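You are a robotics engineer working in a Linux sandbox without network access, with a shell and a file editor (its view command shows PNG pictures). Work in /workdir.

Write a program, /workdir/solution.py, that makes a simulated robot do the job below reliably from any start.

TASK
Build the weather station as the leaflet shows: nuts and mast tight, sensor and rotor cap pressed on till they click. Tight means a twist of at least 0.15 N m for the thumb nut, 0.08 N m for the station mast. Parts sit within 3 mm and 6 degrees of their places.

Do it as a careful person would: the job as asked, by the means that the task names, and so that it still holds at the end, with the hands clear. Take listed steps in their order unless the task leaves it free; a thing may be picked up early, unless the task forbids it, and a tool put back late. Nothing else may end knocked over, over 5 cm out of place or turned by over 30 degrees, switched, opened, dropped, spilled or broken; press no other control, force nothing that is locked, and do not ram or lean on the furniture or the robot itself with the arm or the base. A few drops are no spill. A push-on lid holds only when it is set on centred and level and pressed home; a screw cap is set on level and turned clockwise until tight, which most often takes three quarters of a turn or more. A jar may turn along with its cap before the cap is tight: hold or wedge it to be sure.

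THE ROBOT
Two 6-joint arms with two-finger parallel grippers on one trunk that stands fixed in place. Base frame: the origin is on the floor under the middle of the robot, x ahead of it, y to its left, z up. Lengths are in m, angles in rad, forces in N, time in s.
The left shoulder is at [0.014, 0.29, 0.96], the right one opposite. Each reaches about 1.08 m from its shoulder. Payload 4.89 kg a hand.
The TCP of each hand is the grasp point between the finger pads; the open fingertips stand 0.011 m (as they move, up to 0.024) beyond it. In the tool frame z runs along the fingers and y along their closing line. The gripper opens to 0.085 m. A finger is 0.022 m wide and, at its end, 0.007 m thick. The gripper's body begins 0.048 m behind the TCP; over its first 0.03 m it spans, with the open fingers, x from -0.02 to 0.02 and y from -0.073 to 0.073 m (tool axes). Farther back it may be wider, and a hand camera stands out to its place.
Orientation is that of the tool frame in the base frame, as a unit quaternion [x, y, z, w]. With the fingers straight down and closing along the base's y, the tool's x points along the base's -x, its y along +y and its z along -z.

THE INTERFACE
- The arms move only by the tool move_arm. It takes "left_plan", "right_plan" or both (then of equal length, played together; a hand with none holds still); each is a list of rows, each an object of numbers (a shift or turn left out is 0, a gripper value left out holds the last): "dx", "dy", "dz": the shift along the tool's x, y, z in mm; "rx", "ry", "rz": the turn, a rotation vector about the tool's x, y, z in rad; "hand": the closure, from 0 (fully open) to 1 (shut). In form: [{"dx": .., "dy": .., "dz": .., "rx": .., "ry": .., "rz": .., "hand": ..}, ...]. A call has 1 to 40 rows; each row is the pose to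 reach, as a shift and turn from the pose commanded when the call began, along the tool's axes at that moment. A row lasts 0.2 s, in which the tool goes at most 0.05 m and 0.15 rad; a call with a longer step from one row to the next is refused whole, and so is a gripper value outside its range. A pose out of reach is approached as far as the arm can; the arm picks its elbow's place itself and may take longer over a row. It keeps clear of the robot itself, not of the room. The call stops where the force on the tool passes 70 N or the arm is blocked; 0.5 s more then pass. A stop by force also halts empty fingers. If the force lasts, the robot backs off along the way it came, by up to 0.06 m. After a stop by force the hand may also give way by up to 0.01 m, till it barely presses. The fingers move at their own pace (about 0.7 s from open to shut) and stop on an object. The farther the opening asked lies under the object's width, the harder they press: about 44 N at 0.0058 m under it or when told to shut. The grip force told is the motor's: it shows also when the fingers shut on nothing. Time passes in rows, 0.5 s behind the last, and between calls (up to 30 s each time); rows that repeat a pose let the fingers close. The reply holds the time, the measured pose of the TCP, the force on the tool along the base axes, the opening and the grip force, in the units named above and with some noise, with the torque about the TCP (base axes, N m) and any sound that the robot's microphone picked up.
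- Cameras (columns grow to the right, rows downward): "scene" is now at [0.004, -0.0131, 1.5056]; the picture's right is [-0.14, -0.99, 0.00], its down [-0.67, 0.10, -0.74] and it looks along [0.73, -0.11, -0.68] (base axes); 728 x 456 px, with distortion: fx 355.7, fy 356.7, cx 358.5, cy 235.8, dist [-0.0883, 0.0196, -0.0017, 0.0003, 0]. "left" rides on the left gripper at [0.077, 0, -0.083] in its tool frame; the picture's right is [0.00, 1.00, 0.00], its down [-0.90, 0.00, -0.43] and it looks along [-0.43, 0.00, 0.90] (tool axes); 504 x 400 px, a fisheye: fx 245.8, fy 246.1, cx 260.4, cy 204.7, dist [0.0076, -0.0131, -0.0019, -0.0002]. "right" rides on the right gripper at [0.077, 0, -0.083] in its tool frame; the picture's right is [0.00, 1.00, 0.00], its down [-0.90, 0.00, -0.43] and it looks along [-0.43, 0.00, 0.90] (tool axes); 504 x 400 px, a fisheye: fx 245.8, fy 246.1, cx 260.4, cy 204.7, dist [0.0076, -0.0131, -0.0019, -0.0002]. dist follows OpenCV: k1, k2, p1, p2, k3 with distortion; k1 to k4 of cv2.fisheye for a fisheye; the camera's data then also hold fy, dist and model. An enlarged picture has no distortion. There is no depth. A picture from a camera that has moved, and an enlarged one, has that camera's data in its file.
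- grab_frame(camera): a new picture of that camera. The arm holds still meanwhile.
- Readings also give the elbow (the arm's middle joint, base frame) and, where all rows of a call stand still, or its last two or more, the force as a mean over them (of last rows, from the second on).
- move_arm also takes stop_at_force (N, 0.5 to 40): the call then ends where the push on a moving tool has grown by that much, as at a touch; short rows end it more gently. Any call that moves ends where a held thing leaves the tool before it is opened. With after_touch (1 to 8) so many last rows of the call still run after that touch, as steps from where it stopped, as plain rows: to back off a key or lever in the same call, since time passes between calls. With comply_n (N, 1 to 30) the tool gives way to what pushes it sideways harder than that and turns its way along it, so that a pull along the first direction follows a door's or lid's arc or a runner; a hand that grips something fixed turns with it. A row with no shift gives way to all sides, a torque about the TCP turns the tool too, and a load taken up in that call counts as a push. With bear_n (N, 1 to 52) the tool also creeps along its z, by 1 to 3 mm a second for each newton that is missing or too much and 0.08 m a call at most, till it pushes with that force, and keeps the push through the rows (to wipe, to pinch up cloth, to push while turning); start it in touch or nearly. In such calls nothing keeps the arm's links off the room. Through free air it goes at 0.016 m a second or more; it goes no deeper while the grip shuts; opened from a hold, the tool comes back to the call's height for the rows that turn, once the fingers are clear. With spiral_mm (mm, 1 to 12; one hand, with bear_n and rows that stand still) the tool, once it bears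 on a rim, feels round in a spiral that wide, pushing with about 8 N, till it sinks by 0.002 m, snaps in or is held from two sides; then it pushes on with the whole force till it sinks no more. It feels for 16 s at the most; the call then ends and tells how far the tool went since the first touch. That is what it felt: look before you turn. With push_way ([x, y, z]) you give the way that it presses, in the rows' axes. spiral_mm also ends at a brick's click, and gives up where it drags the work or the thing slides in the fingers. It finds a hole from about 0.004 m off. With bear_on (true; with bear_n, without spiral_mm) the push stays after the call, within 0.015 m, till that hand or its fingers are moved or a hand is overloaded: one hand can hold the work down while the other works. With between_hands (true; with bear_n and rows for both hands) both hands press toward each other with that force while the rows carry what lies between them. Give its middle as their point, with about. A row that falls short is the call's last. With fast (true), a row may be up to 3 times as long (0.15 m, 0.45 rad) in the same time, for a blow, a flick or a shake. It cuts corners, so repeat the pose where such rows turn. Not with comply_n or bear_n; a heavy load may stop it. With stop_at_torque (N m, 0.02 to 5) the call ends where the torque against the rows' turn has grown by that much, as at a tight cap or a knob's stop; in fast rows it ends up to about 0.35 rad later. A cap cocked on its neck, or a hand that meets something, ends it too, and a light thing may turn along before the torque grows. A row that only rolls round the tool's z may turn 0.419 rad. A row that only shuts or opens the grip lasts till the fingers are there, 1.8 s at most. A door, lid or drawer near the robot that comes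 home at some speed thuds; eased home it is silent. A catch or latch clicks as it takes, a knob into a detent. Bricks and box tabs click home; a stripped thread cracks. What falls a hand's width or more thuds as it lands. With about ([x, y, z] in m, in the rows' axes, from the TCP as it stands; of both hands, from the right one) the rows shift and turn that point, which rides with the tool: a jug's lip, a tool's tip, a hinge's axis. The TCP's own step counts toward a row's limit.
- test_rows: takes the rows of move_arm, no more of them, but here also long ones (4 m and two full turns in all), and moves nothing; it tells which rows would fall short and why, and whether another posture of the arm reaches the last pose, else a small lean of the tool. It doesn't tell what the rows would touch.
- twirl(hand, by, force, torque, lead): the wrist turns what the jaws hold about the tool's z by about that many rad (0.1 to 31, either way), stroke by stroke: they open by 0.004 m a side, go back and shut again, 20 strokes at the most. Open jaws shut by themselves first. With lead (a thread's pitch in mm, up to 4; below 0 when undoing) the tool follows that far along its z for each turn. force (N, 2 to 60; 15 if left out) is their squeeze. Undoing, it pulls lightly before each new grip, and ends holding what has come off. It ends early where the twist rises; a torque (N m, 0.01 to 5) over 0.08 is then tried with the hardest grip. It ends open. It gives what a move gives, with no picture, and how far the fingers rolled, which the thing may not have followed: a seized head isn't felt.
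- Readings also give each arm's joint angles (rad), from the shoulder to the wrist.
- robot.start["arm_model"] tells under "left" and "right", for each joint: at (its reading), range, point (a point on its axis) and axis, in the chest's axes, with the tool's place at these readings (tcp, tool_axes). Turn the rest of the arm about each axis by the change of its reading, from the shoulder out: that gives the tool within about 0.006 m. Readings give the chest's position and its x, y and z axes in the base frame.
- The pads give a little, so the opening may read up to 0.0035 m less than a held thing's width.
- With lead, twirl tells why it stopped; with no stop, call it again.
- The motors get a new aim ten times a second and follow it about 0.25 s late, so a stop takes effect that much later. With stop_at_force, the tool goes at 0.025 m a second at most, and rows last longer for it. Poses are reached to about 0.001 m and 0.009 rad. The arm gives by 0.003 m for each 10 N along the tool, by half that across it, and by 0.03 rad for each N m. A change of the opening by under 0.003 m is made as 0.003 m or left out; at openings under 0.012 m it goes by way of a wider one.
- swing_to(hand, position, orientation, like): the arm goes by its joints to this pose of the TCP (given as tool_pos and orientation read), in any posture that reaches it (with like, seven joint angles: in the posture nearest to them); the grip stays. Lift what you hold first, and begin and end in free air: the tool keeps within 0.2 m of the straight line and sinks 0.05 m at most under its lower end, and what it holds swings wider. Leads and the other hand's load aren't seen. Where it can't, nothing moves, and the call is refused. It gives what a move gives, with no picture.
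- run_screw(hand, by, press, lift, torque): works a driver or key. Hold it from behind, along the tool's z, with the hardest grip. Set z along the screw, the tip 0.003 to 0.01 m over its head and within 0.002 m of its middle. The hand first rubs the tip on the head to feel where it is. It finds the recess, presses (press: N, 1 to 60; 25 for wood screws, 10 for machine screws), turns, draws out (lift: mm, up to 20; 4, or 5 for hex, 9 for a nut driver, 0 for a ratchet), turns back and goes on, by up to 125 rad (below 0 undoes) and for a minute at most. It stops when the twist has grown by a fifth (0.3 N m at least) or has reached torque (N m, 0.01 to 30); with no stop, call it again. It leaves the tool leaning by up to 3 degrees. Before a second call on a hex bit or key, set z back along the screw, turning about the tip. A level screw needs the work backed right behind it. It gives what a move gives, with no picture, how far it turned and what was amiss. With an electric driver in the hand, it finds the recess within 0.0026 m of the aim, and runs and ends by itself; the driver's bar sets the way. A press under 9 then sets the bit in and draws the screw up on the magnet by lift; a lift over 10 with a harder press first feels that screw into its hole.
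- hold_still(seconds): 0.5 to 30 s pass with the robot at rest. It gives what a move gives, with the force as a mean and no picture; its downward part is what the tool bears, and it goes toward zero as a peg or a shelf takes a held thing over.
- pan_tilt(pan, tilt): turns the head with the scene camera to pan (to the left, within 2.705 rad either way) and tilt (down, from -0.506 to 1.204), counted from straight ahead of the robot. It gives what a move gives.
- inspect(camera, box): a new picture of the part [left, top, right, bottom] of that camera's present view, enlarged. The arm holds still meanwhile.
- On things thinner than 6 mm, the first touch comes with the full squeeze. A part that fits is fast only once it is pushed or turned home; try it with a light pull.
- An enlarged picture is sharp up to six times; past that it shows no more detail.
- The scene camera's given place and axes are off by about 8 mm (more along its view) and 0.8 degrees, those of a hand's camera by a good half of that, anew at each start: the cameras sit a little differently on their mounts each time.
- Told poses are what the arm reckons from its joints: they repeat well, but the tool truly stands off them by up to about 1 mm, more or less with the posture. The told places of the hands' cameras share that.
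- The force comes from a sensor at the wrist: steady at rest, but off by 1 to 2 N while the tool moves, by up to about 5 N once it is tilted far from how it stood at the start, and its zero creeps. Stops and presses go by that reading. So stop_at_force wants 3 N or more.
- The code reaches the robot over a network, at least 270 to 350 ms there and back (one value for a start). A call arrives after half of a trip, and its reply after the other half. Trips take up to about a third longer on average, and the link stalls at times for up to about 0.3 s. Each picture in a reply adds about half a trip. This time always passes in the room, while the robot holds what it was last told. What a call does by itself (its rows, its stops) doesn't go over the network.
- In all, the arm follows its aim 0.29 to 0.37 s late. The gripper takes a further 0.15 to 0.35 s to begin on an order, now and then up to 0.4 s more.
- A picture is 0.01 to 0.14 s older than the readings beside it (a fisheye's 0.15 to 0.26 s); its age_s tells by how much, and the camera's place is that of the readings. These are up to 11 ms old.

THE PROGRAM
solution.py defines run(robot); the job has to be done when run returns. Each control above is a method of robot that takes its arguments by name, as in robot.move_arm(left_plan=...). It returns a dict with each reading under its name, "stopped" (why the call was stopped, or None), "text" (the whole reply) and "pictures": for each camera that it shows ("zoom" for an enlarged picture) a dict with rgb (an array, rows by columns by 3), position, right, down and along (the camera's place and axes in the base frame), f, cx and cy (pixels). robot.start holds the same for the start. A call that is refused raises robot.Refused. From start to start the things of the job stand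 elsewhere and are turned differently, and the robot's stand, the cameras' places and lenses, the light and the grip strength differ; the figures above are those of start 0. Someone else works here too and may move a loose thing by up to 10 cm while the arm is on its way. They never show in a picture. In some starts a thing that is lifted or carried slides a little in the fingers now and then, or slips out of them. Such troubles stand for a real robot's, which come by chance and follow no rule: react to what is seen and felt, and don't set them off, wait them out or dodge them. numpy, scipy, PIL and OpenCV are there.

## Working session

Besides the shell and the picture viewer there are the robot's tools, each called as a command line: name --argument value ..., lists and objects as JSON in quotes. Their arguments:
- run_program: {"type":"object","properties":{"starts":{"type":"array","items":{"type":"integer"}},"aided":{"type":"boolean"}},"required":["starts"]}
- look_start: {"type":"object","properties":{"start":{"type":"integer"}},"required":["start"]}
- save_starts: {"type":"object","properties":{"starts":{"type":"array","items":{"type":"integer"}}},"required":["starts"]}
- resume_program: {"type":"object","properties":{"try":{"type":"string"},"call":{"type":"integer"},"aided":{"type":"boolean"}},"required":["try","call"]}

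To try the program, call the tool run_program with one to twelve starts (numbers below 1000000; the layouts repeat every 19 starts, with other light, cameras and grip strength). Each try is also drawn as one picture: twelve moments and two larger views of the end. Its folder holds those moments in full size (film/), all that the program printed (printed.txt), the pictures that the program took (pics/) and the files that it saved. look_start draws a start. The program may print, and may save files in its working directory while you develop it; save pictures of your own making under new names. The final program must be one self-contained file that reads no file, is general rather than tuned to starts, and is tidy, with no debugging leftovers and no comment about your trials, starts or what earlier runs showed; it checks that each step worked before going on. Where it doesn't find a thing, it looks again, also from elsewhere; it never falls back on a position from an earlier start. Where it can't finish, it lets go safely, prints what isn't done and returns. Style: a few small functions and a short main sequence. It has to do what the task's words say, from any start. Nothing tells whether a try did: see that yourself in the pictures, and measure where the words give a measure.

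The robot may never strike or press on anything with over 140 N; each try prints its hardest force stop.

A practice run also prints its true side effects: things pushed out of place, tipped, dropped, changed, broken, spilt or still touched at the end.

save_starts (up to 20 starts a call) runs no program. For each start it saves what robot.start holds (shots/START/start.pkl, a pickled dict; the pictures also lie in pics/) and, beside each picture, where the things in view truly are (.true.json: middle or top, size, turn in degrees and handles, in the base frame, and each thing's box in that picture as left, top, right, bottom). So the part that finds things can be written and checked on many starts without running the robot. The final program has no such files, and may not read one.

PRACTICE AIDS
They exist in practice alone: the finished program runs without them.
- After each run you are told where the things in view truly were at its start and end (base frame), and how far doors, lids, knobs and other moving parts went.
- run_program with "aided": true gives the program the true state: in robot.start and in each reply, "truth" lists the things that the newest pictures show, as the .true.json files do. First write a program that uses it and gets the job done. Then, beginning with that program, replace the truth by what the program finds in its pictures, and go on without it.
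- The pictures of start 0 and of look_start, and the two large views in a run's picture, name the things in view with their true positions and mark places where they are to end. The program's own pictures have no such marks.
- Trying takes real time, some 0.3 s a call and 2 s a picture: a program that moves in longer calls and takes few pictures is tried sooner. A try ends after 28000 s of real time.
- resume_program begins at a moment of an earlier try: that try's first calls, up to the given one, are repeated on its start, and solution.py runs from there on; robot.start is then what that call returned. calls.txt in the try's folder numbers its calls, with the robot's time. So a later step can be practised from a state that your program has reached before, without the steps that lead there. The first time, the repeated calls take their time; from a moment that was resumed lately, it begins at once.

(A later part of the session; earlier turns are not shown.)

```bash
cd /workdir && cat src/a_*.py src/b_*.py src/c_*.py
```

```text
"""Builds the weather station with two arms, guided by the hand cameras and by touch.

Lengths are in mm, angles in rad; a pose is a 4x4 matrix. Every thing is a model of convex
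solids, which serves to find it in pictures and to keep the hands clear of it.
"""
import collections
import contextlib
import functools
import itertools

import cv2
import numpy as np
from numpy import pi
from numpy.linalg import inv, norm
from scipy.spatial import ConvexHull
from scipy.spatial.transform import Rotation

# ---------------------------------------------------------------- geometry

AHEAD, LEFT, UP = np.eye(3)
TABLE = 740.


def unit(v):
    return v / (norm(v, axis=-1, keepdims=True) + 1e-12)


def pose(shift=(0, 0, 0), turn=(0, 0, 0)):
    """A pose, or an array of poses, from shifts and rotation vectors."""
    shift, turn = np.broadcast_arrays(np.asarray(shift, float), np.asarray(turn, float))
    T = np.zeros(shift.shape[:-1] + (4, 4))
    R = Rotation.from_rotvec(turn.reshape(-1, 3).copy()).as_matrix()
    T[..., :3, :3], T[..., :3, 3], T[..., 3, 3] = R.reshape(shift.shape + (3,)), shift, 1
    return T


def spin(angle):
    return pose(turn=np.multiply.outer(angle, UP))


def lifted(T, height):
    return pose(np.multiply.outer(height, UP)) @ T


def turn_of(T):
    return Rotation.from_matrix(T[..., :3, :3].copy()).as_rotvec()


def lean_of(T):
    """How far a tool is from pointing straight down."""
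    return np.arccos(-T[..., 2, 2].clip(-1, 1))


def carried(T, points):
    return points @ np.swapaxes(T[..., :3, :3], -1, -2) + T[..., None, :3, 3]


def point(T, p):
    return T[..., :3, :3] @ np.asarray(p, float) + T[..., :3, 3]


def down(place=(0, 0, 0), yaw=0., tilt=0.):
    """The tool pointing down; a tilt about the closing line leans it to its camera's side."""
    return pose(place) @ spin(yaw) @ pose(turn=np.multiply.outer(pi - tilt, LEFT))


def between(A, B, shares):
    """Poses at these shares of the straight way from A to B."""
    D = inv(A) @ B
    return A @ pose(np.outer(shares, D[:3, 3]), np.outer(shares, turn_of(D)))


# ---------------------------------------------------------------- the things' models

def ring(r, z, x=0., y=0., n=24):
    a = (np.arange(n) + .5) * 2 * pi / n
    return np.c_[x + r * np.cos(a), y + r * np.sin(a), np.full(n, z)]


def lathe(*profile, **place):
    return np.vstack([ring(r, z, **place) for r, z in profile])


def rod(r, bottom, top, x=0., y=0.):
    return lathe((r, bottom), (r, top), x=x, y=y, n=12)


def dome(r, height, z):
    return [(r * np.cos(a), z + height * np.sin(a)) for a in np.linspace(0, 1.4, 6)]


def box(xs, ys, zs):
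    return np.array(list(itertools.product(xs, ys, zs)), float)


def slab(length, width, r, z):
    corners = ring(r, z, n=16)
    return corners + np.sign(corners) * [length / 2 - r, width / 2 - r, 0]


def bore(r, bottom, top, **place):
    """Both rims of a hole that goes through."""
    return [ring(r, top, n=16, **place), ring(r, bottom, n=16, **place)[::-1]]


COMPASS = unit(np.delete(box(*[(-1, 0, 1)] * 3), 13, 0))


class Shape:
    """Convex solids, each with its colour, and lines on their faces such as the rims of holes."""

    def __init__(self, solids, lines=(), step=1.5):
        self.colours, self.solids = zip(*solids)
        self.lines = lines
        self.corners = np.vstack(self.solids)
        self.middle = (self.corners.min(0) + self.corners.max(0)) / 2
        self.radius = norm(self.corners - self.middle, axis=1).max()
        self.planes, edges = [], []
        for V in self.solids:
            hull = ConvexHull(V)
            N = hull.equations[:, :3]
            bevels = np.c_[COMPASS, -(V @ COMPASS.T).max(0)]
            self.planes.append(np.unique(np.vstack([hull.equations, bevels]).round(4), axis=0))
            edges += [(V[face[j - 1]], V[face[j - 2]], N[f], N[g])
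                      for f, face in enumerate(hull.simplices)
                      for j, g in enumerate(hull.neighbors[f]) if g > f and N[f] @ N[g] < .9999]
        for L in lines:
            normal = unit(np.cross(L[1] - L[0], L[2] - L[1]))
            edges += [(a, b, normal, 0 * normal) for a, b in zip(L, np.roll(L, 1, 0))]
        A, B, N1, N2 = map(np.array, zip(*edges))
        length = norm(B - A, axis=1)
        count = np.ceil(length / step).astype(int)
        i = np.repeat(np.arange(len(count)), count)
        share = np.concatenate([(np.arange(n) + .5) / n for n in count])
        self.points = A[i] + (B - A)[i] * share[:, None]
        self.spans, self.faces = ((B - A) / count[:, None])[i], (N1[i], N2[i])
        self.sharp = (N1 * N2).sum(1)[i] < .8

    def entry(self, eye, points):
        """At what share of the way from the eye to each point a solid is met; inf for none."""
        first = np.full(len(points), np.inf)
        for Q in self.planes:
            start = Q[:, :3] @ eye + Q[:, 3] + .05
            rate = (points - eye) @ Q[:, :3].T + 1e-9
            enter = np.where(rate < 0, -start / rate, 0).max(1)
            leave = np.where(rate > 0, -start / rate, np.inf).min(1)
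            first = np.where(enter < leave, np.minimum(first, enter), first)
        return first

    def distance(self, points):
        return np.hstack([np.min([(part @ Q[:, :3].T + Q[:, 3]).max(1) for Q in self.planes], 0)
                          for part in np.array_split(points, len(points) // 2000 + 1)])

    def outline(self, eye):
        """Which of the edge points show from the eye."""
        one, two = (((eye - self.points) * N).sum(1) > 0 for N in self.faces)
        i = np.flatnonzero((one != two) | (one & self.sharp))
        return i[self.entry(eye, self.points[i]) > 1]


def tube(side, top, r, height, hole):
    profile = (r - .7, 0), (r, .7), (r, height - .7), (r - .7, height)
    return Shape([(side, lathe(*profile[:3])), (top, lathe(*profile[2:]))], bore(hole, 0, height))


def plate(colour, solids=(), lines=()):
    shell = np.vstack([slab(120.3, 54.4, 9, 0), slab(120.3, 54.4, 9, 8.3), slab(109, 43.1, 3, 14)])
    holes = [ring(3.2, 14, x, n=16) for x in (-ROD_X, ROD_X)]
    return Shape([(colour, shell), *solids], [*holes, *lines], 2.5)


def board(length, width, peg_top, pegs, blocks=(), lines=()):
    solids = [box((-length / 2, length / 2), (-width / 2, width / 2), (0, 8)), *blocks,
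              *[rod(2.4, 8, peg_top, x, y) for x, y in pegs]]
    return Shape([('wood', V) for V in solids], lines, 3)


def cup_shape():
    """The origin is on the peg under the block; x runs to the bowl, which opens toward y."""
    def bowl(P):
        return P[:, [1, 2, 0]] * [1, -1, 1] + [43, 1.7, 4]
    solids = [box((-2.8, 2.8), (-2.8, 2.8), (-13, 0)), box((-4, 11), (-5.5, 5.5), (0, 8)),
              box((11, 27.7), (-1.6, 1.6), (0, 8)), bowl(lathe(*dome(16, 16, 0)))]
    return Shape([('yellow', V) for V in solids], [bowl(ring(14.2, 0))])


def vane_shape():
    def level(P):
        return P[:, [2, 0, 1]] + [0, 0, 9]
    fin = np.array([(x, y, z) for y in (-1.1, 1.1) for x, z in
                    ((-32.6, 7), (-32.6, 11), (-61, 28), (-77.5, 28), (-77.5, 1.7), (-61, 1.7))])
    return Shape([('orange', fin), ('orange', level(rod(3.2, -36, 30))),
                  ('orange', lathe((9.9, 0), (9.9, 17.5))),
                  ('steel', level(lathe((5.4, 30), (1, 49.5), n=12)))], bore(3, 0, 17.5))


ROD_X = 38
SOCKETS = spin(np.arange(3) * 2 * pi / 3) @ pose((13.45, 0, 16))
SHAPES = dict(
    foot=Shape([('green', box((-80.3, 80.3), (-60.3, 60.3), (0, 12))), ('green', lathe((20, 12), (20, 46))),
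                ('white', box((-54, 54), (-21.1, 21.1), (46.5, 49.3))), ('steel', rod(2.8, 50, 58.3)),
                *[('steel', rod(2.8, 50, 125, x)) for x in (-ROD_X, ROD_X)]], step=3),
    sensor=Shape([('red', lathe((7.1, 0), (8, .9), (8, 10.8), (6.6, 12))),
                  ('red', lathe((6.6, 12), (8, 12.8), (8, 21), (6.5, 22.6))),
                  ('brass', lathe((6.5, 22.6), (6.5, 32.8), (5.1, 34)))], [ring(3.2, 0)[::-1]]),
    spacer=tube('dim', 'grey', 7.5, 16, 3.35),
    louvre=plate('white', lines=[ring(11.7, 14)]),
    roof=plate('blue', solids=[('steel', rod(3.1, 14, 26))]),
    nut=Shape([('yellow', lathe((7.2, 0), (7.2, 4.6))),
               ('yellow', lathe((12.2, 4.6), (12.6, 5), (12.6, 13.4), (12.2, 13.8)))],
              bore(3.2, 0, 13.8)),
    mast=Shape([('steel', lathe((10, 0), (10, 50.5))), ('sky', lathe((10, 50.5), (9, 51.5))),
                ('steel', rod(2.8, 51.5, 120)), ('sky', rod(2.5, 120, 121))], step=2),
    vane=vane_shape(),
    collar=tube('yellow', 'yellow', 9, 18, 3.25),
    hub=Shape([('grey', lathe((24.9, 0), (24.9, 16), n=48))],
              [*bore(3.2, 0, 16), *carried(SOCKETS, ring(4.3, 0, n=4))]),
    cup=cup_shape(),
    cap=Shape([('grey', lathe((12.8, 0), *dome(12.8, 7.4, 9)))], [ring(3.2, 0)[::-1]]),
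    peg_board=board(160, 136, 16, itertools.product((-54, 0, 54), (-48, 0, 48))),
    rotor_board=board(170, 260, 22, [(60, 35), (3, -108), (-11, -45), (-59, -106)],
                      [box((-26.5, 8), (-2, 124.5), (8, 23.5))],
                      [ring(4.3, 23.5, -3, y, n=4) for y in (10, 60, 110)]),
    leaflet=Shape([('white', np.array([(x, y, z) for y in (-210, 210)
                                       for x, z in ((-85, 0), (85, 0), (69, 300))]))], step=8),
    finger=Shape([('grey', np.vstack([box((-11.5, 11.5), (-.3, 8), (.5,)),
                                      box((-11.5, 11.5), (-.3, 14), (-12, -40))])),
                  ('grey', np.vstack([box((-20, 20), (1, 20), (-34,)),
                                      box((-20, 20), (-4, 45), (-65, -100))]))], step=20),
    palm=Shape([('grey', box((-20, 20), (-45, 45), (-48, -100)))], step=50),
    wrist=Shape([('grey', rod(39, -200, -85)), ('grey', box((-58, 105), (-22, 22), (-80, -120))),
                 ('grey', rod(60, -300, -195))], step=50),
)

# The ways in which a thing can lie, and how many turns about its axis leave it the same.
UPRIGHT, FLIPPED, LYING = np.eye(4), pose(turn=(pi, 0, 0)), pose(turn=(0, pi / 2, 0))
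ROLLED = pose(turn=(pi / 2, 0, 0))
RESTS = dict(
    sensor=[UPRIGHT, LYING, FLIPPED], spacer=[UPRIGHT, LYING], louvre=[UPRIGHT, FLIPPED],
    roof=[UPRIGHT, FLIPPED], nut=[UPRIGHT, LYING, FLIPPED], mast=[UPRIGHT, LYING],
    vane=[UPRIGHT, ROLLED, inv(ROLLED)], collar=[UPRIGHT, LYING], hub=[UPRIGHT, LYING, FLIPPED],
    cup=[pose(turn=(0, -.17, 0)) @ ROLLED, pose(turn=(0, .08, 0)) @ inv(ROLLED)],
    cap=[UPRIGHT, LYING, FLIPPED], foot=[UPRIGHT], peg_board=[UPRIGHT], rotor_board=[UPRIGHT],
    leaflet=[UPRIGHT])
ROUND = 24
TURNS = dict(sensor=ROUND, spacer=ROUND, nut=ROUND, mast=ROUND, collar=ROUND, cap=ROUND, hub=3,
             louvre=2, roof=2, foot=2, peg_board=2, leaflet=1, rotor_board=1, vane=1, cup=1)
BOARDS, PLATES = ('rotor_board', 'peg_board'), ('louvre', 'roof')
FIXTURES = 'leaflet', *BOARDS


# ---------------------------------------------------------------- seeing

# Logarithms of red/green, blue/green and green, each against the table top's colour.
COLOURS = dict(
    table=[(.03, .04, -.1), (-.01, .1, -.26)], wood=[(-.03, -.15, .48), (-.05, -.21, -.03)],
    grass=[(-.27, -.5, -.23)], green=[(-.42, .08, .03), (-.31, .02, -.35)], blue=[(-.47, .38, .34)],
    white=[(-.21, .17, .81), (-.14, .06, .87)], red=[(.58, .01, -.29)],
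    grey=[(-.22, .24, -.15), (-.2, .23, -.64), (-.14, .18, -1.22)],
    yellow=[(.03, -.55, .24), (.15, -1, -.4)], orange=[(.38, -.32, .19), (.6, -.78, -.41)])
MOUNT_SPREAD = np.array([3, 3, 8, .008, .008, .008])


class Thing:
    """A thing at a pose. Its credit tells how sure it is that the thing is there."""

    def __init__(self, kind, T):
        self.kind, self.shape, self.T, self.credit = kind, SHAPES[kind], T, np.inf

    @property
    def middle(self):
        return point(self.T, self.shape.middle)

    @property
    def corners(self):
        return carried(self.T, self.shape.corners)

    def distance(self, points):
        return self.shape.distance(carried(inv(self.T), points))

    def entry(self, eye, points):
        back = inv(self.T)
        return self.shape.entry(point(back, eye), carried(back, points))


class Camera:
    """What is learnt of a hand's camera: how it truly sits, and how it renders the table."""

    def __init__(self):
        self.error, self.table = np.eye(4), None


class View:
    """A picture. Near things are those that the hands had before the camera when it was taken."""

    def __init__(self, picture, camera, near=()):
        self.camera, self.near, self.told = camera, list(near), np.eye(4)
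        self.told[:3] = np.array([picture[k] for k in ('right', 'down', 'along', 'position')]).T
        self.told[:3, 3] *= 1000
        self.f, self.centre = picture['f'], np.array([picture['cx'], picture['cy']])
        self.rgb = cv2.GaussianBlur(picture['rgb'].astype(np.float32), (0, 0), 1)
        self.size, self.soft = np.array(self.rgb.shape[1::-1]), np.sqrt(self.rgb + 8)
        if camera.table is None:
            camera.table = np.median(self.rgb[100:-100, 100:-100], (0, 1))

    @property
    def C(self):
        return self.told @ self.camera.error

    @property
    def eye(self):
        return self.C[:3, 3]

    def project(self, points):
        C = self.C
        local = (points - C[:3, 3]) @ C[:3, :3]
        return self.centre + self.f * local[..., :2] / np.maximum(local[..., 2:], 5)

    def ray(self, pixel):
        return unit(self.C[:3, :3] @ np.r_[(pixel - self.centre) / self.f, 1])

    def scale(self, place):
        """Pixels to the mm there."""
        return self.f / norm(place - self.eye)

    def holds(self, pixels, border=4):
        return ((pixels >= border) & (pixels < self.size - border)).all(-1)

    def colours(self):
        """For each colour a picture: 1 where it surely is, -1 where it surely is not."""
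        log = np.log((self.rgb + 4) / (self.camera.table + 4)).transpose(2, 0, 1)
        a, b, light = log[0] - log[1], log[2] - log[1], log[1]
        far = np.sqrt([np.min([(a - A) ** 2 + (b - B) ** 2 + .06 * (light - L) ** 2
                               for A, B, L in samples], 0) for samples in COLOURS.values()])
        best, second = np.partition(far, 1, axis=0)[:2]
        lead = np.clip((np.where(far == best, second, best) - far) / .07, -1, 1)
        found = dict(zip(COLOURS, lead))
        found['sky'] = np.max([found[c] for c in ('white', 'grey', 'blue')], 0)
        found['steel'], found['dim'] = np.maximum(found['white'], -.1), np.maximum(found['grey'], -.3)
        found['brass'] = np.maximum(found['yellow'], found['wood']).clip(-.1, .1)
        return found

    def share_of(self, colour, points):
        """For each row of points: how surely, on average, the colour shows there."""
        pixels = np.float32(self.project(points))
        return cv2.remap(self.colours()[colour], pixels, None, cv2.INTER_NEAREST).mean(1)

    def edge_field(self):
        """The picture's edges as vectors, each turned by twice its normal's angle."""
        slope = cv2.Sobel(self.soft, -1, 1, 0) + 1j * cv2.Sobel(self.soft, -1, 0, 1)
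        square = (slope ** 2).sum(2) / 16
        return np.dstack([square.real, square.imag]) / (abs(square) + .1)[..., None]

    def paint(self, things, corner=(0, 0), size=None):
        """A picture of the things: their solids' numbers, counted from 1."""
        labels = np.zeros((self.size if size is None else size)[::-1], np.uint8)
        solids = [carried(thing.T, V) for thing in things for V in thing.shape.solids]
        for k in np.argsort([V[:, 2].max() for V in solids]):
            hull = cv2.convexHull(np.int32((self.project(solids[k]) - corner) * 8))
            cv2.fillConvexPoly(labels, hull, int(k) + 1, shift=3)
        return labels

    def edges(self, thing, others):
        """The thing's edge points that show, with the piece of edge that each stands for."""
        eye = self.eye
        i = thing.shape.outline(point(inv(thing.T), eye))
        i = i[self.holds(self.project(carried(thing.T, thing.shape.points[i])))]
        way = unit(thing.middle - eye)
        for other in [o for o in self.near + others if o is not thing]:
            if norm(np.cross(other.middle - eye, way)) < other.shape.radius + thing.shape.radius:
                i = i[other.entry(eye, carried(thing.T, thing.shape.points[i])) > .995]
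        return thing.shape.points[i], thing.shape.spans[i]


def traced(view, T, points, spans):
    """Edge points in the picture: their pixels, the edge's direction there and its length."""
    pixels = view.project(carried(T, points))
    along = view.project(carried(T, points + spans)) - pixels
    return pixels, unit(along), norm(along, axis=-1)


def nearest_edges(view, pixels, along, reach):
    """Across each model edge: how far off the picture's edge lies, and how clear it is."""
    across = along[:, ::-1] * [1, -1]
    steps = np.arange(-reach - 2, reach + 3.)
    profile = 0
    for side in (-1.2, 0, 1.2):
        at = np.float32((pixels + side * along)[:, None] + across[:, None] * steps[:, None])
        profile += cv2.remap(view.soft, at, None, cv2.INTER_LINEAR, borderMode=cv2.BORDER_REPLICATE)
    slope = norm(profile[:, 2:] - profile[:, :-2], axis=2) / 3
    before, mid, after = slope[:, :-2], slope[:, 1:-1], slope[:, 2:]
    merit = np.sqrt(np.minimum(mid, 1)) * np.exp(-(steps[2:-2] / reach) ** 2)
    merit *= (mid >= before) & (mid >= after) & (mid > .12)
    best = np.arange(len(mid)), merit.argmax(1)
    a, b, c = before[best], mid[best], after[best]
    offset = steps[2:-2][best[1]] + np.clip(.5 * (a - c) / (a - 2 * b + c - 1e-9), -.5, .5)
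    return offset, np.clip(b / .5, 0, 1) * (merit[best] > 0)


def edge_terms(view, thing, guide, edges, reach):
    """For least squares: each edge point's miss, its weight, its place, and how a shift moves it.

    The picture's edges are sought near those of the guide.
    """
    pixels, along, length = traced(view, guide.T, *edges)
    miss, clear = nearest_edges(view, pixels, along, reach)
    weight = clear * length / (1 + (miss * 3 / reach) ** 2) * 60 / (length.sum() + 100)
    C, X, across = view.C, carried(thing.T, edges[0]), along[:, ::-1] * [1, -1]
    miss += ((pixels - view.project(X)) * across).sum(1)
    pull = np.c_[across * view.f, -(across * (pixels - view.centre)).sum(1)] @ C[:3, :3].T
    return miss, weight, X, pull / ((X - C[:3, 3]) @ C[:3, 2])[:, None]


def twist_rows(frame, X, pull):
    return np.c_[pull @ frame[:3, :3], np.cross(X - frame[:3, 3], pull) @ frame[:3, :3]]


def twisted(frame, twist):
    return frame @ pose(twist[..., :3], twist[..., 3:]) @ inv(frame)


def agreement(thing, views, others):
    """The share of the thing's edges that the pictures bear out, and those edges' length."""
    found, total = 0, 1e-6
    for view in views:
        pixels, along, length = traced(view, thing.T, *view.edges(thing, others))
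        if len(pixels):
            miss, clear = nearest_edges(view, pixels, along, 3)
            scale = view.scale(thing.middle)
            found += length @ (clear * np.exp(-(miss / (1 + .15 * scale)) ** 2)) / scale
            total += length.sum() / scale
    return found / total, total / len(views)


def fit(thing, views, others, spread, frame=None, reaches=(5, 4, 3, 3), start=np.zeros(6),
        guides=None, camera=None):
    """Moves the thing onto the pictures' edges by a twist in the frame, and gives that twist.

    The spread tells how large a twist is to be expected. With a camera, its place on the hand is
    corrected too.
    """
    frame = pose(thing.middle) if frame is None else frame
    spread = np.r_[spread, MOUNT_SPREAD * (1 if camera else 1e-6)]
    T, twist = thing.T, np.r_[start, np.zeros(6)]
    thing.T = twisted(frame, twist[:6]) @ T
    for k, reach in enumerate(reaches):
        leads = guides if guides and k == 0 else [thing] * len(views)
        if k in (0, 1, 4):
            shown = [view.edges(lead, others) for view, lead in zip(views, leads)]
        H, g = np.diag(spread ** -2), -twist / spread ** 2
        for view, lead, edges in zip(views, leads, shown):
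            if len(edges[0]):
                miss, weight, X, pull = edge_terms(view, thing, lead, edges, reach)
                J = np.c_[twist_rows(frame, X, pull), -twist_rows(view.C, X, pull)]
                H, g = H + J.T @ (weight[:, None] * J), g + J.T @ (weight * miss)
        step = np.linalg.solve(H, g)
        twist = twist + step
        thing.T = twisted(frame, twist[:6]) @ T
        if camera:
            camera.error = camera.error @ pose(step[6:9], step[9:])
    return twist[:6]


def sweep(thing, views, others, spread, frame):
    """The twist, of many tried, that lays the thing's edges best on the pictures'."""
    chance, best = np.random.default_rng(0), np.zeros((1, 6))
    shown = [view.edges(thing, others) for view in views]
    shown = [[part[::len(part) // 120 + 1] for part in edges] for edges in shown]
    for width in (1, .5, .25, .12):
        twists = chance.choice(best, 300) + width * spread * chance.normal(size=(300, 6))
        T, score = twisted(frame, twists) @ thing.T, -.003 * norm(twists / spread, axis=1) ** 2
        for view, edges in zip(views, shown):
            if len(edges[0]):
                blur = 1 + .4 * width * spread[:3].max() * view.scale(thing.middle)
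                pixels, along, length = traced(view, T, *edges)
                field = cv2.remap(cv2.GaussianBlur(view.edge_field, (0, 0), blur),
                                  np.float32(pixels), None, cv2.INTER_LINEAR) @ (1, 1j)
                match = -(field * (along @ (1, -1j)) ** 2).real * blur ** .5
                score += (match * length).sum(1) / length.sum(1) / len(views)
        best = twists[np.argsort(-score)[:12]]
    return best[0]


def settle(thing, views, others, *spreads, frame=None):
    """Fits the thing from where it is thought to be and from the best of a sweep.

    A later, wider spread wins only where it fits clearly better. Gives the share of the thing's
    edges that the pictures bear out.
    """
    frame = pose(thing.middle) if frame is None else frame
    before, results = thing.T, []
    for rank, spread in enumerate(map(np.array, spreads)):
        thing.T = before
        for start in (np.zeros(6), sweep(thing, views, others, spread, frame)):
            thing.T = before
            twist = fit(thing, views, others, spread, frame, start=start)
            share = agreement(thing, views, others)[0]
            results.append((share - .06 * rank - .003 * norm(twist / spread) ** 2, share, thing.T))
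    _, share, thing.T = max(results, key=lambda result: result[0])
    return share
```

```bash
cd /workdir && cat src/d_*.py
```

```text
# ---------------------------------------------------------------- finding things

# For each colour: the kinds that show it, with the least patch, in square mm, that each gives.
SIGNS = dict(
    green=dict(foot=6000), blue=dict(roof=2500), white=dict(louvre=2500), orange=dict(vane=150),
    red=dict(sensor=90), yellow=dict(cup=550, nut=200, collar=100),
    grey=dict(hub=600, cap=220, spacer=70, mast=40), sky=dict(mast=40))
SIGN = {kind: colour for colour, kinds in SIGNS.items() for kind in kinds}
KIT = dict(foot=1, sensor=1, spacer=6, louvre=2, roof=1, nut=2, mast=1, vane=1, collar=1, hub=1,
           cup=3, cap=1)


def resting(kind, rest, yaw, place):
    """A thing that lies in that way, with its middle over the place on which it stands."""
    thing = Thing(kind, spin(yaw) @ rest)
    thing.T = pose(place - np.r_[thing.middle[:2], thing.corners[:, 2].min()]) @ thing.T
    return thing


def yaws(kind, rest):
    """The turns on the table that give the thing another outline."""
    if abs(rest[2, 2]) < .9:
        return np.arange(0, 2 * pi, pi / 12)
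    return [0.] if TURNS[kind] > 2 else np.arange(0, 2 * pi / TURNS[kind], pi / 18)


def alike(kind, T):
    """The poses that cannot be told from this one."""
    return T @ spin(np.arange(TURNS[kind]) * 2 * pi / TURNS[kind])


def wobble(kind):
    """How much the lean of a thing on a flat top may differ from that of its model."""
    return .04 if kind in ('cup', 'vane') else .001


def supports(things, kinds):
    """Those of the things that one of these kinds may lie on."""
    return [t for t in things if t.kind in (*FIXTURES, 'foot', *PLATES) and t.kind not in kinds]


def ground(view, pixel, things):
    """Where the sight through a pixel meets the table or one of the things."""
    ray = view.ray(pixel)
    end = view.eye + ray * (TABLE - view.eye[2]) / min(ray[2], -.05)
    share = min([1] + [thing.entry(view.eye, end[None])[0] for thing in things])
    return view.eye + share * (end - view.eye)


def slide_to(thing, view, pixel):
    ray, middle = view.ray(pixel), thing.middle
    thing.T = pose(view.eye + ray * (middle[2] - view.eye[2]) / ray[2] - middle) @ thing.T


def colour_match(thing, view, colours, reach):
    """Slides the thing to where it covers the most of its colours. Gives that area, and its own."""
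    pixels = view.project(thing.corners)
    low = np.int32(np.clip(pixels.min(0) - 1, -reach, view.size))
    size = np.int32(np.clip(pixels.max(0) + 2, 0, view.size + reach)) - low
    if size.min() < 2:
        return 0, 1
    labels, score = view.paint([thing], low, size), 0
    crop = np.float32([[1, 0, reach - low[0]], [0, 1, reach - low[1]]])
    for colour in set(thing.shape.colours):
        mask = np.float32([0] + [c == colour for c in thing.shape.colours])[labels]
        patch = cv2.warpAffine(colours[colour], crop, (size + 2 * reach).tolist(), flags=0)
        score += cv2.matchTemplate(patch, mask, cv2.TM_CCORR)
    shift = np.array(cv2.minMaxLoc(score)[3]) - reach
    slide_to(thing, view, view.project(thing.middle) + shift)
    area = view.scale(thing.middle) ** 2
    return score.max() / area, max(np.count_nonzero(labels), 1) / area


def explain(view, colours, things):
    """Takes what the things account for out of the colour pictures, and gives those."""
    owners = np.repeat(range(len(things)), [len(thing.shape.solids) for thing in things])
    owners = np.r_[-1, owners][view.paint(things)]
    for k in set(np.unique(owners)) - {-1}:
        thing, shown = things[k], np.uint8(owners == k)
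        holes = np.zeros_like(shown)
        for line in thing.shape.lines:
            cv2.fillConvexPoly(holes, np.int32(view.project(carried(thing.T, line))), 1)
        margin = np.ones([2 * int(2 * view.scale(thing.middle) + 1.5) + 1] * 2)
        covered, holes = (cv2.dilate(mask, margin) > 0 for mask in (shown, holes & shown))
        own = {*thing.shape.colours, 'steel', 'sky'} if thing.kind in KIT else (
            {'wood'} if thing.kind in BOARDS else set(colours))
        for colour, picture in colours.items():
            mask = covered if colour.replace('dim', 'grey') in own else holes
            picture[mask] = np.minimum(picture[mask], 0) * (thing.kind in FIXTURES)
    return colours


def unexplained(view, things):
    return explain(view, view.colours(), things + view.near)


def blobs(view, picture):
    """The patches of a colour, largest first: middle pixel, size, pixel count, wholly in view."""
    _, _, stats, middles = cv2.connectedComponentsWithStats(np.uint8(picture > .15))
    return [(middles[k], stats[k, 2:4].max(), stats[k, 4],
             view.holds(np.array([stats[k, :2], stats[k, :2] + stats[k, 2:4]]), 1).all())
            for k in 1 + np.argsort(-stats[1:, 4]) if stats[k, 4] > 25]


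def guesses(kinds, view, colours, pixel, base, reach, apart=1.5):
    """The likeliest ways, that many rad apart, for such things to lie at a pixel, by colour."""
    tried, ranked = [], []
    for kind, rests in kinds.items():
        for thing in [resting(kind, rest, yaw, base) for rest in rests for yaw in yaws(kind, rest)]:
            slide_to(thing, view, pixel)
            tried.append((*colour_match(thing, view, colours, reach), thing))
    tried.sort(key=lambda guess: -guess[0])
    for score, own, thing in tried:
        if score > .7 * tried[0][0] > 0 and all(norm(turn_of(inv(other.T) @ thing.T)) > apart
                                                for *_, other in ranked if other.kind == thing.kind):
            ranked.append((score, own, thing))
    return ranked


def overlap(one, other):
    """Whether a new find stands where a part is known to be."""
    if other.kind in BOARDS or (
            norm(one.middle - other.middle) > one.shape.radius + other.shape.radius):
        return False
    cores = carried(one.T, np.array([V.mean(0) for V in one.shape.solids]))
    return other.distance(np.vstack([one.corners, cores])).min() < -4 or (
        other.distance(cores).min() < 1)


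def identify(kinds, views, colours, pixel, reach, others, raised=False):
    """What lies at a pixel of the first view, if anything. With two views it is told closely."""
    view, close, under, finds = views[0], len(views) > 1, supports(others, kinds), []

    def merit(thing, score, own):
        share, length = agreement(thing, views, others)
        thing.credit = share + .5 * score / own
        gap = clearance(thing.corners[None], 0, under)[0]
        doubt = np.interp(gap, (-8, -1.5, 1.5, 12), (1.1, .5, .5, .6)) if close else .2
        return (share - doubt) * length + 4 * np.sqrt(score) + 7 * (thing.T[2, 2] > .9)
    ways = guesses(kinds, view, colours, pixel, ground(view, pixel, under), reach, 1.5 - close)
    for score, own, thing in ways[:None if close else 6]:
        colour_match(thing, view, colours, 8)
        lean = wobble(thing.kind)
        if raised or thing.kind == 'mast':
            settle(thing, views, others, (4, 4, 6, *[.08 if raised else .005] * 3))
        fit(thing, views, others, (3, 3, .5, lean, lean, .2), reaches=(6, 4, 3, 3))
        finds.append([merit(thing, score, own), thing, score, own])
    finds = sorted(finds, key=lambda find: -find[0])[:4]
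    for find in finds if close else ():
        thing, lean = find[1], wobble(find[1].kind)
        settle(thing, views, others, (2, 2, 3, lean, lean, .03), (3, 3, 4, .12, .12, .08))
        if thing.kind == 'hub':
            find_sockets(thing, views, others)
        find[0] = merit(*find[1:])
    for _, thing, *_ in sorted(finds, key=lambda find: -find[0]):
        if thing.credit > .6 and not any(o.credit > thing.credit and overlap(thing, o) for o in others):
            return thing


def guide(thing, view, colours, others, reach=25.):
    """The thing as this one picture alone would place it."""
    copy = Thing(thing.kind, thing.T)
    colour_match(copy, view, colours, int(reach * view.scale(copy.middle)))
    fit(copy, [view], others, (5, 5, 8, .02, .02, .05), reaches=(8, 6, 4, 3))
    return copy


class Scene:
    """The table top and the things on it; the station is the foot and what has been put on it."""

    def __init__(self):
        self.plan = View(dict(rgb=np.zeros((260, 560, 3)), right=(0, -1, 0), down=(-1, 0, 0), f=1e4,
                              along=(0, 0, -1), position=(.9, -.15, 30.74), cx=280, cy=130), Camera())
        self.fixtures, self.station, self.loose = [], [], []
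        self.depths, self.site, self.last_seen, self.gone = None, None, {}, []
        self.upset, self.lost = {'sensor', 'spacer', 'collar', 'cup'}, set()

    def things(self, but=None):
        return [t for t in self.fixtures + self.station + self.loose if t is not but]

    def admit(self, thing, group):
        self.loose[:] = [other for other in self.loose if not overlap(thing, other)]
        group.append(thing)

    def lose(self, thing):
        """Notes that a part has got away: it may lie in any way, and even on the station."""
        self.upset.add(thing.kind)
        self.lost.add(thing.kind)
        self.last_seen[thing.kind] = thing.middle
        self.gone.append(thing.middle)

    def on_station(self, place):
        return bool(self.station) and all(abs(point(inv(self.station[0].T), place)[:2]) < (83, 63))

    def floor(self):
        """The height above which a hand meets nothing that may have been overlooked."""
        return TABLE + (30 if any(thing.kind == 'mast' for thing in self.things()) else 125)

    def chart(self, views):
        """Finds the table top, the leaflet and the boards in pictures of all of it."""
        colours = self.flattened(views)
        top = cv2.morphologyEx(np.uint8(colours['grass'] < 0), cv2.MORPH_OPEN, np.ones((25, 25)))
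        top = cv2.morphologyEx(top, cv2.MORPH_CLOSE, np.ones((15, 15)))
        self.depths = 3 * cv2.distanceTransform(np.pad(top[1:-1, 1:-1], 1), cv2.DIST_L2, 3)
        self.fixtures, self.loose = [], []
        for kind in FIXTURES:
            self.fixtures.append(self.fixture(kind, colours, views))
            colours['wood'][self.plan.paint(self.fixtures[-1:]) > 0] = -1

    def flattened(self, views):
        """Colour pictures of the table as from far above, 3 mm to the pixel."""
        rows, columns = np.indices((260, 560))
        places = np.dstack([1290 - 3. * rows, 690 - 3. * columns, np.full(rows.shape, TABLE + 4)])
        colours = {c: np.full(rows.shape, unseen, np.float32)
                   for c, unseen in dict(wood=-.5, white=0, grass=1).items()}
        nearest = np.inf
        for view in views:
            pixels, seen = np.float32(view.project(places)), view.colours()
            seen.update(wood=seen['wood'] + .5, white=seen['white'].clip(0) - seen['table'].clip(0))
            distance = np.where(view.holds(pixels), norm(places - view.eye, axis=2), np.inf)
            better, nearest = distance < nearest, np.minimum(distance, nearest)
            for c in colours:
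                colours[c][better] = cv2.remap(seen[c], pixels, None, cv2.INTER_LINEAR)[better]
        return colours

    def fixture(self, kind, colours, views):
        """The leaflet, which faces the robot, or one of the boards that the parts came on."""
        rough = guesses({kind: [UPRIGHT]}, self.plan, colours, self.plan.centre, TABLE * UP, 230)[0][2].T
        options = [Thing(kind, T) for T in rough @ spin(np.array([0, pi]))
                   if kind != 'leaflet' or T[0, 0] >= 0]
        if kind == 'leaflet':
            options = [Thing(kind, options[0].T @ spin(yaw)) for yaw in (-.3, -.15, 0, .15, .3)]
        for thing in options:
            fit(thing, views, self.fixtures, (9, 9, .1, 1e-4, 1e-4, .1), reaches=(16, 12, 8, 6, 4, 3))
        return max(options, key=lambda thing: agreement(thing, views, self.fixtures)[0])

    def inland(self, places):
        """How far places lie inside the table's edge."""
        pixels = np.int32(self.plan.project(places).clip(0, self.plan.size - 1))
        return self.depths[pixels[..., 1], pixels[..., 0]]

    def sought(self, colour):
        """The kinds that a patch of that colour may be, with the ways in which they may lie."""
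        known = {thing.kind for thing in self.things()} & {'foot', 'mast'}
        return {kind: RESTS[kind] if kind in self.upset else [UPRIGHT]
                for kind in SIGNS[colour] if kind not in known}

    def forget(self, view, things):
        """Drops those of the things that should show in the picture and don't."""
        colours = view.colours()
        for thing in [t for t in things if view.holds(view.project(t.corners)).all()]:
            copy, others = Thing(thing.kind, thing.T), self.things(but=thing)
            if len(view.edges(copy, others)[0]) > .6 * len(view.edges(copy, [])[0]) > 0:
                score, own = colour_match(copy, view, colours, int(4 * view.scale(copy.middle)))
                if score < .15 * own and agreement(thing, [view], others)[0] < .3:
                    self.loose.remove(thing)
                    self.gone.append(thing.middle)

    def discover(self, view, signs=SIGNS):
        """Adds the things that show in the picture and are not yet known."""
        colours = unexplained(view, self.things())
        for colour in signs:
            tried = []
            while self.sought(colour) and (
                    new := [b for b in blobs(view, colours[colour]) if b[1:3] not in tried]):
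                pixel, size, count, whole = new[0]
                tried.append((size, count))
                base = ground(view, pixel, supports(self.things(), ()))
                scale = view.scale(base)
                kinds = {kind: rests for kind, rests in self.sought(colour).items()
                         if count > SIGNS[colour][kind] * scale ** 2
                         and size < 7 * SHAPES[kind].radius * scale
                         and (kind in self.lost or not self.on_station(base))}
                if whole and self.inland(base) > 0 and (thing := identify(
                        kinds, [view], colours, pixel, int(size * .4) + 6, self.things())):
                    if view.holds(view.project(thing.middle), 20):
                        self.admit(thing, self.loose)
                    explain(view, colours, [thing])

    def locate(self, thing, views):
        """Tells from two close views, the first from above, what the thing is and how it lies."""
        self.loose.remove(thing)
        others, top, finds = self.things(), views[0], []
        for raised in (False, True):
            if find := identify(self.sought(SIGN[thing.kind]), views, unexplained(top, others),
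                                top.project(thing.middle), int(10 * top.scale(thing.middle)), others,
                                raised):
                find.credit = .5 + agreement(find, views, others)[0]
                finds.append(find)
                if find.credit > 1:
                    break
        if not finds:
            return None if self.on_station(thing.middle) else self.discover(top)
        thing = max(finds, key=lambda find: find.credit)
        thing.T = lifted(thing.T, max(TABLE - thing.corners[:, 2].min(), 0))
        if TURNS[thing.kind] == ROUND:
            thing.T = thing.T @ spin(np.arctan2(thing.T[2, 1], thing.T[2, 0]))
        self.admit(thing, self.loose)
        return thing

    def move_station(self, host, before):
        """What was put on after the host goes along with it."""
        for rider in self.station[self.station.index(host) + 1:]:
            rider.T = host.T @ inv(before) @ rider.T

    def sight(self, host, view):
        """Finds anew where a part of the station is. Gives how well the picture bears that out."""
        before = host.T
        share = settle(host, [view], self.station, (1.2, 1.2, .7, .001, .001, .01))
        host.T = lifted(host.T, before[2, 3] - host.T[2, 3])
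        self.move_station(host, before)
        return share

    def follow_rotor(self, hub, view):
        """Finds how the hub has turned on its spindle: roughly by its cups, then by its sockets."""
        before, cups = hub.T, sum(thing.kind == 'cup' for thing in self.station)
        if cups:
            block = box(np.arange(-4, 12), np.arange(-5, 6), [8])
            blocks = carried(SOCKETS[:cups], block).reshape(-1, 3)
            turns = before @ spin(np.arange(-pi, pi, .02))
            hub.T = turns[view.share_of('yellow', carried(turns, blocks)).argmax()]
            self.move_station(hub, before)
        before = hub.T
        find_sockets(hub, [view], self.station, .15 if cups else 1)
        self.move_station(hub, before)

    def refind_station(self, view):
        """Follows the station if it has been shifted."""
        foot = self.station[0]
        if agreement(foot, [view], self.station)[0] < .35:
            before, reach = foot.T, int(110 * view.scale(foot.middle))
            if found := identify({'foot': [UPRIGHT]}, [view], view.colours(),
                                 view.project(foot.middle), reach, self.fixtures):
                foot.T = max(alike('foot', found.T), key=lambda T: T[:3, 0] @ before[:3, 0])
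                self.move_station(foot, before)


def find_sockets(hub, views, others, reach=1.):
    """Turns the hub about its axis to where its sockets show."""
    results = []
    for T in hub.T @ spin(np.arange(-reach, reach + .01, .1)):
        hub.T = T
        fit(hub, views, others, (.5, .5, .3, .001, .001, .1), T, reaches=(6, 4, 3))
        results.append((agreement(hub, views, others)[0], hub.T))
    hub.T = max(results, key=lambda result: result[0])[1]
```

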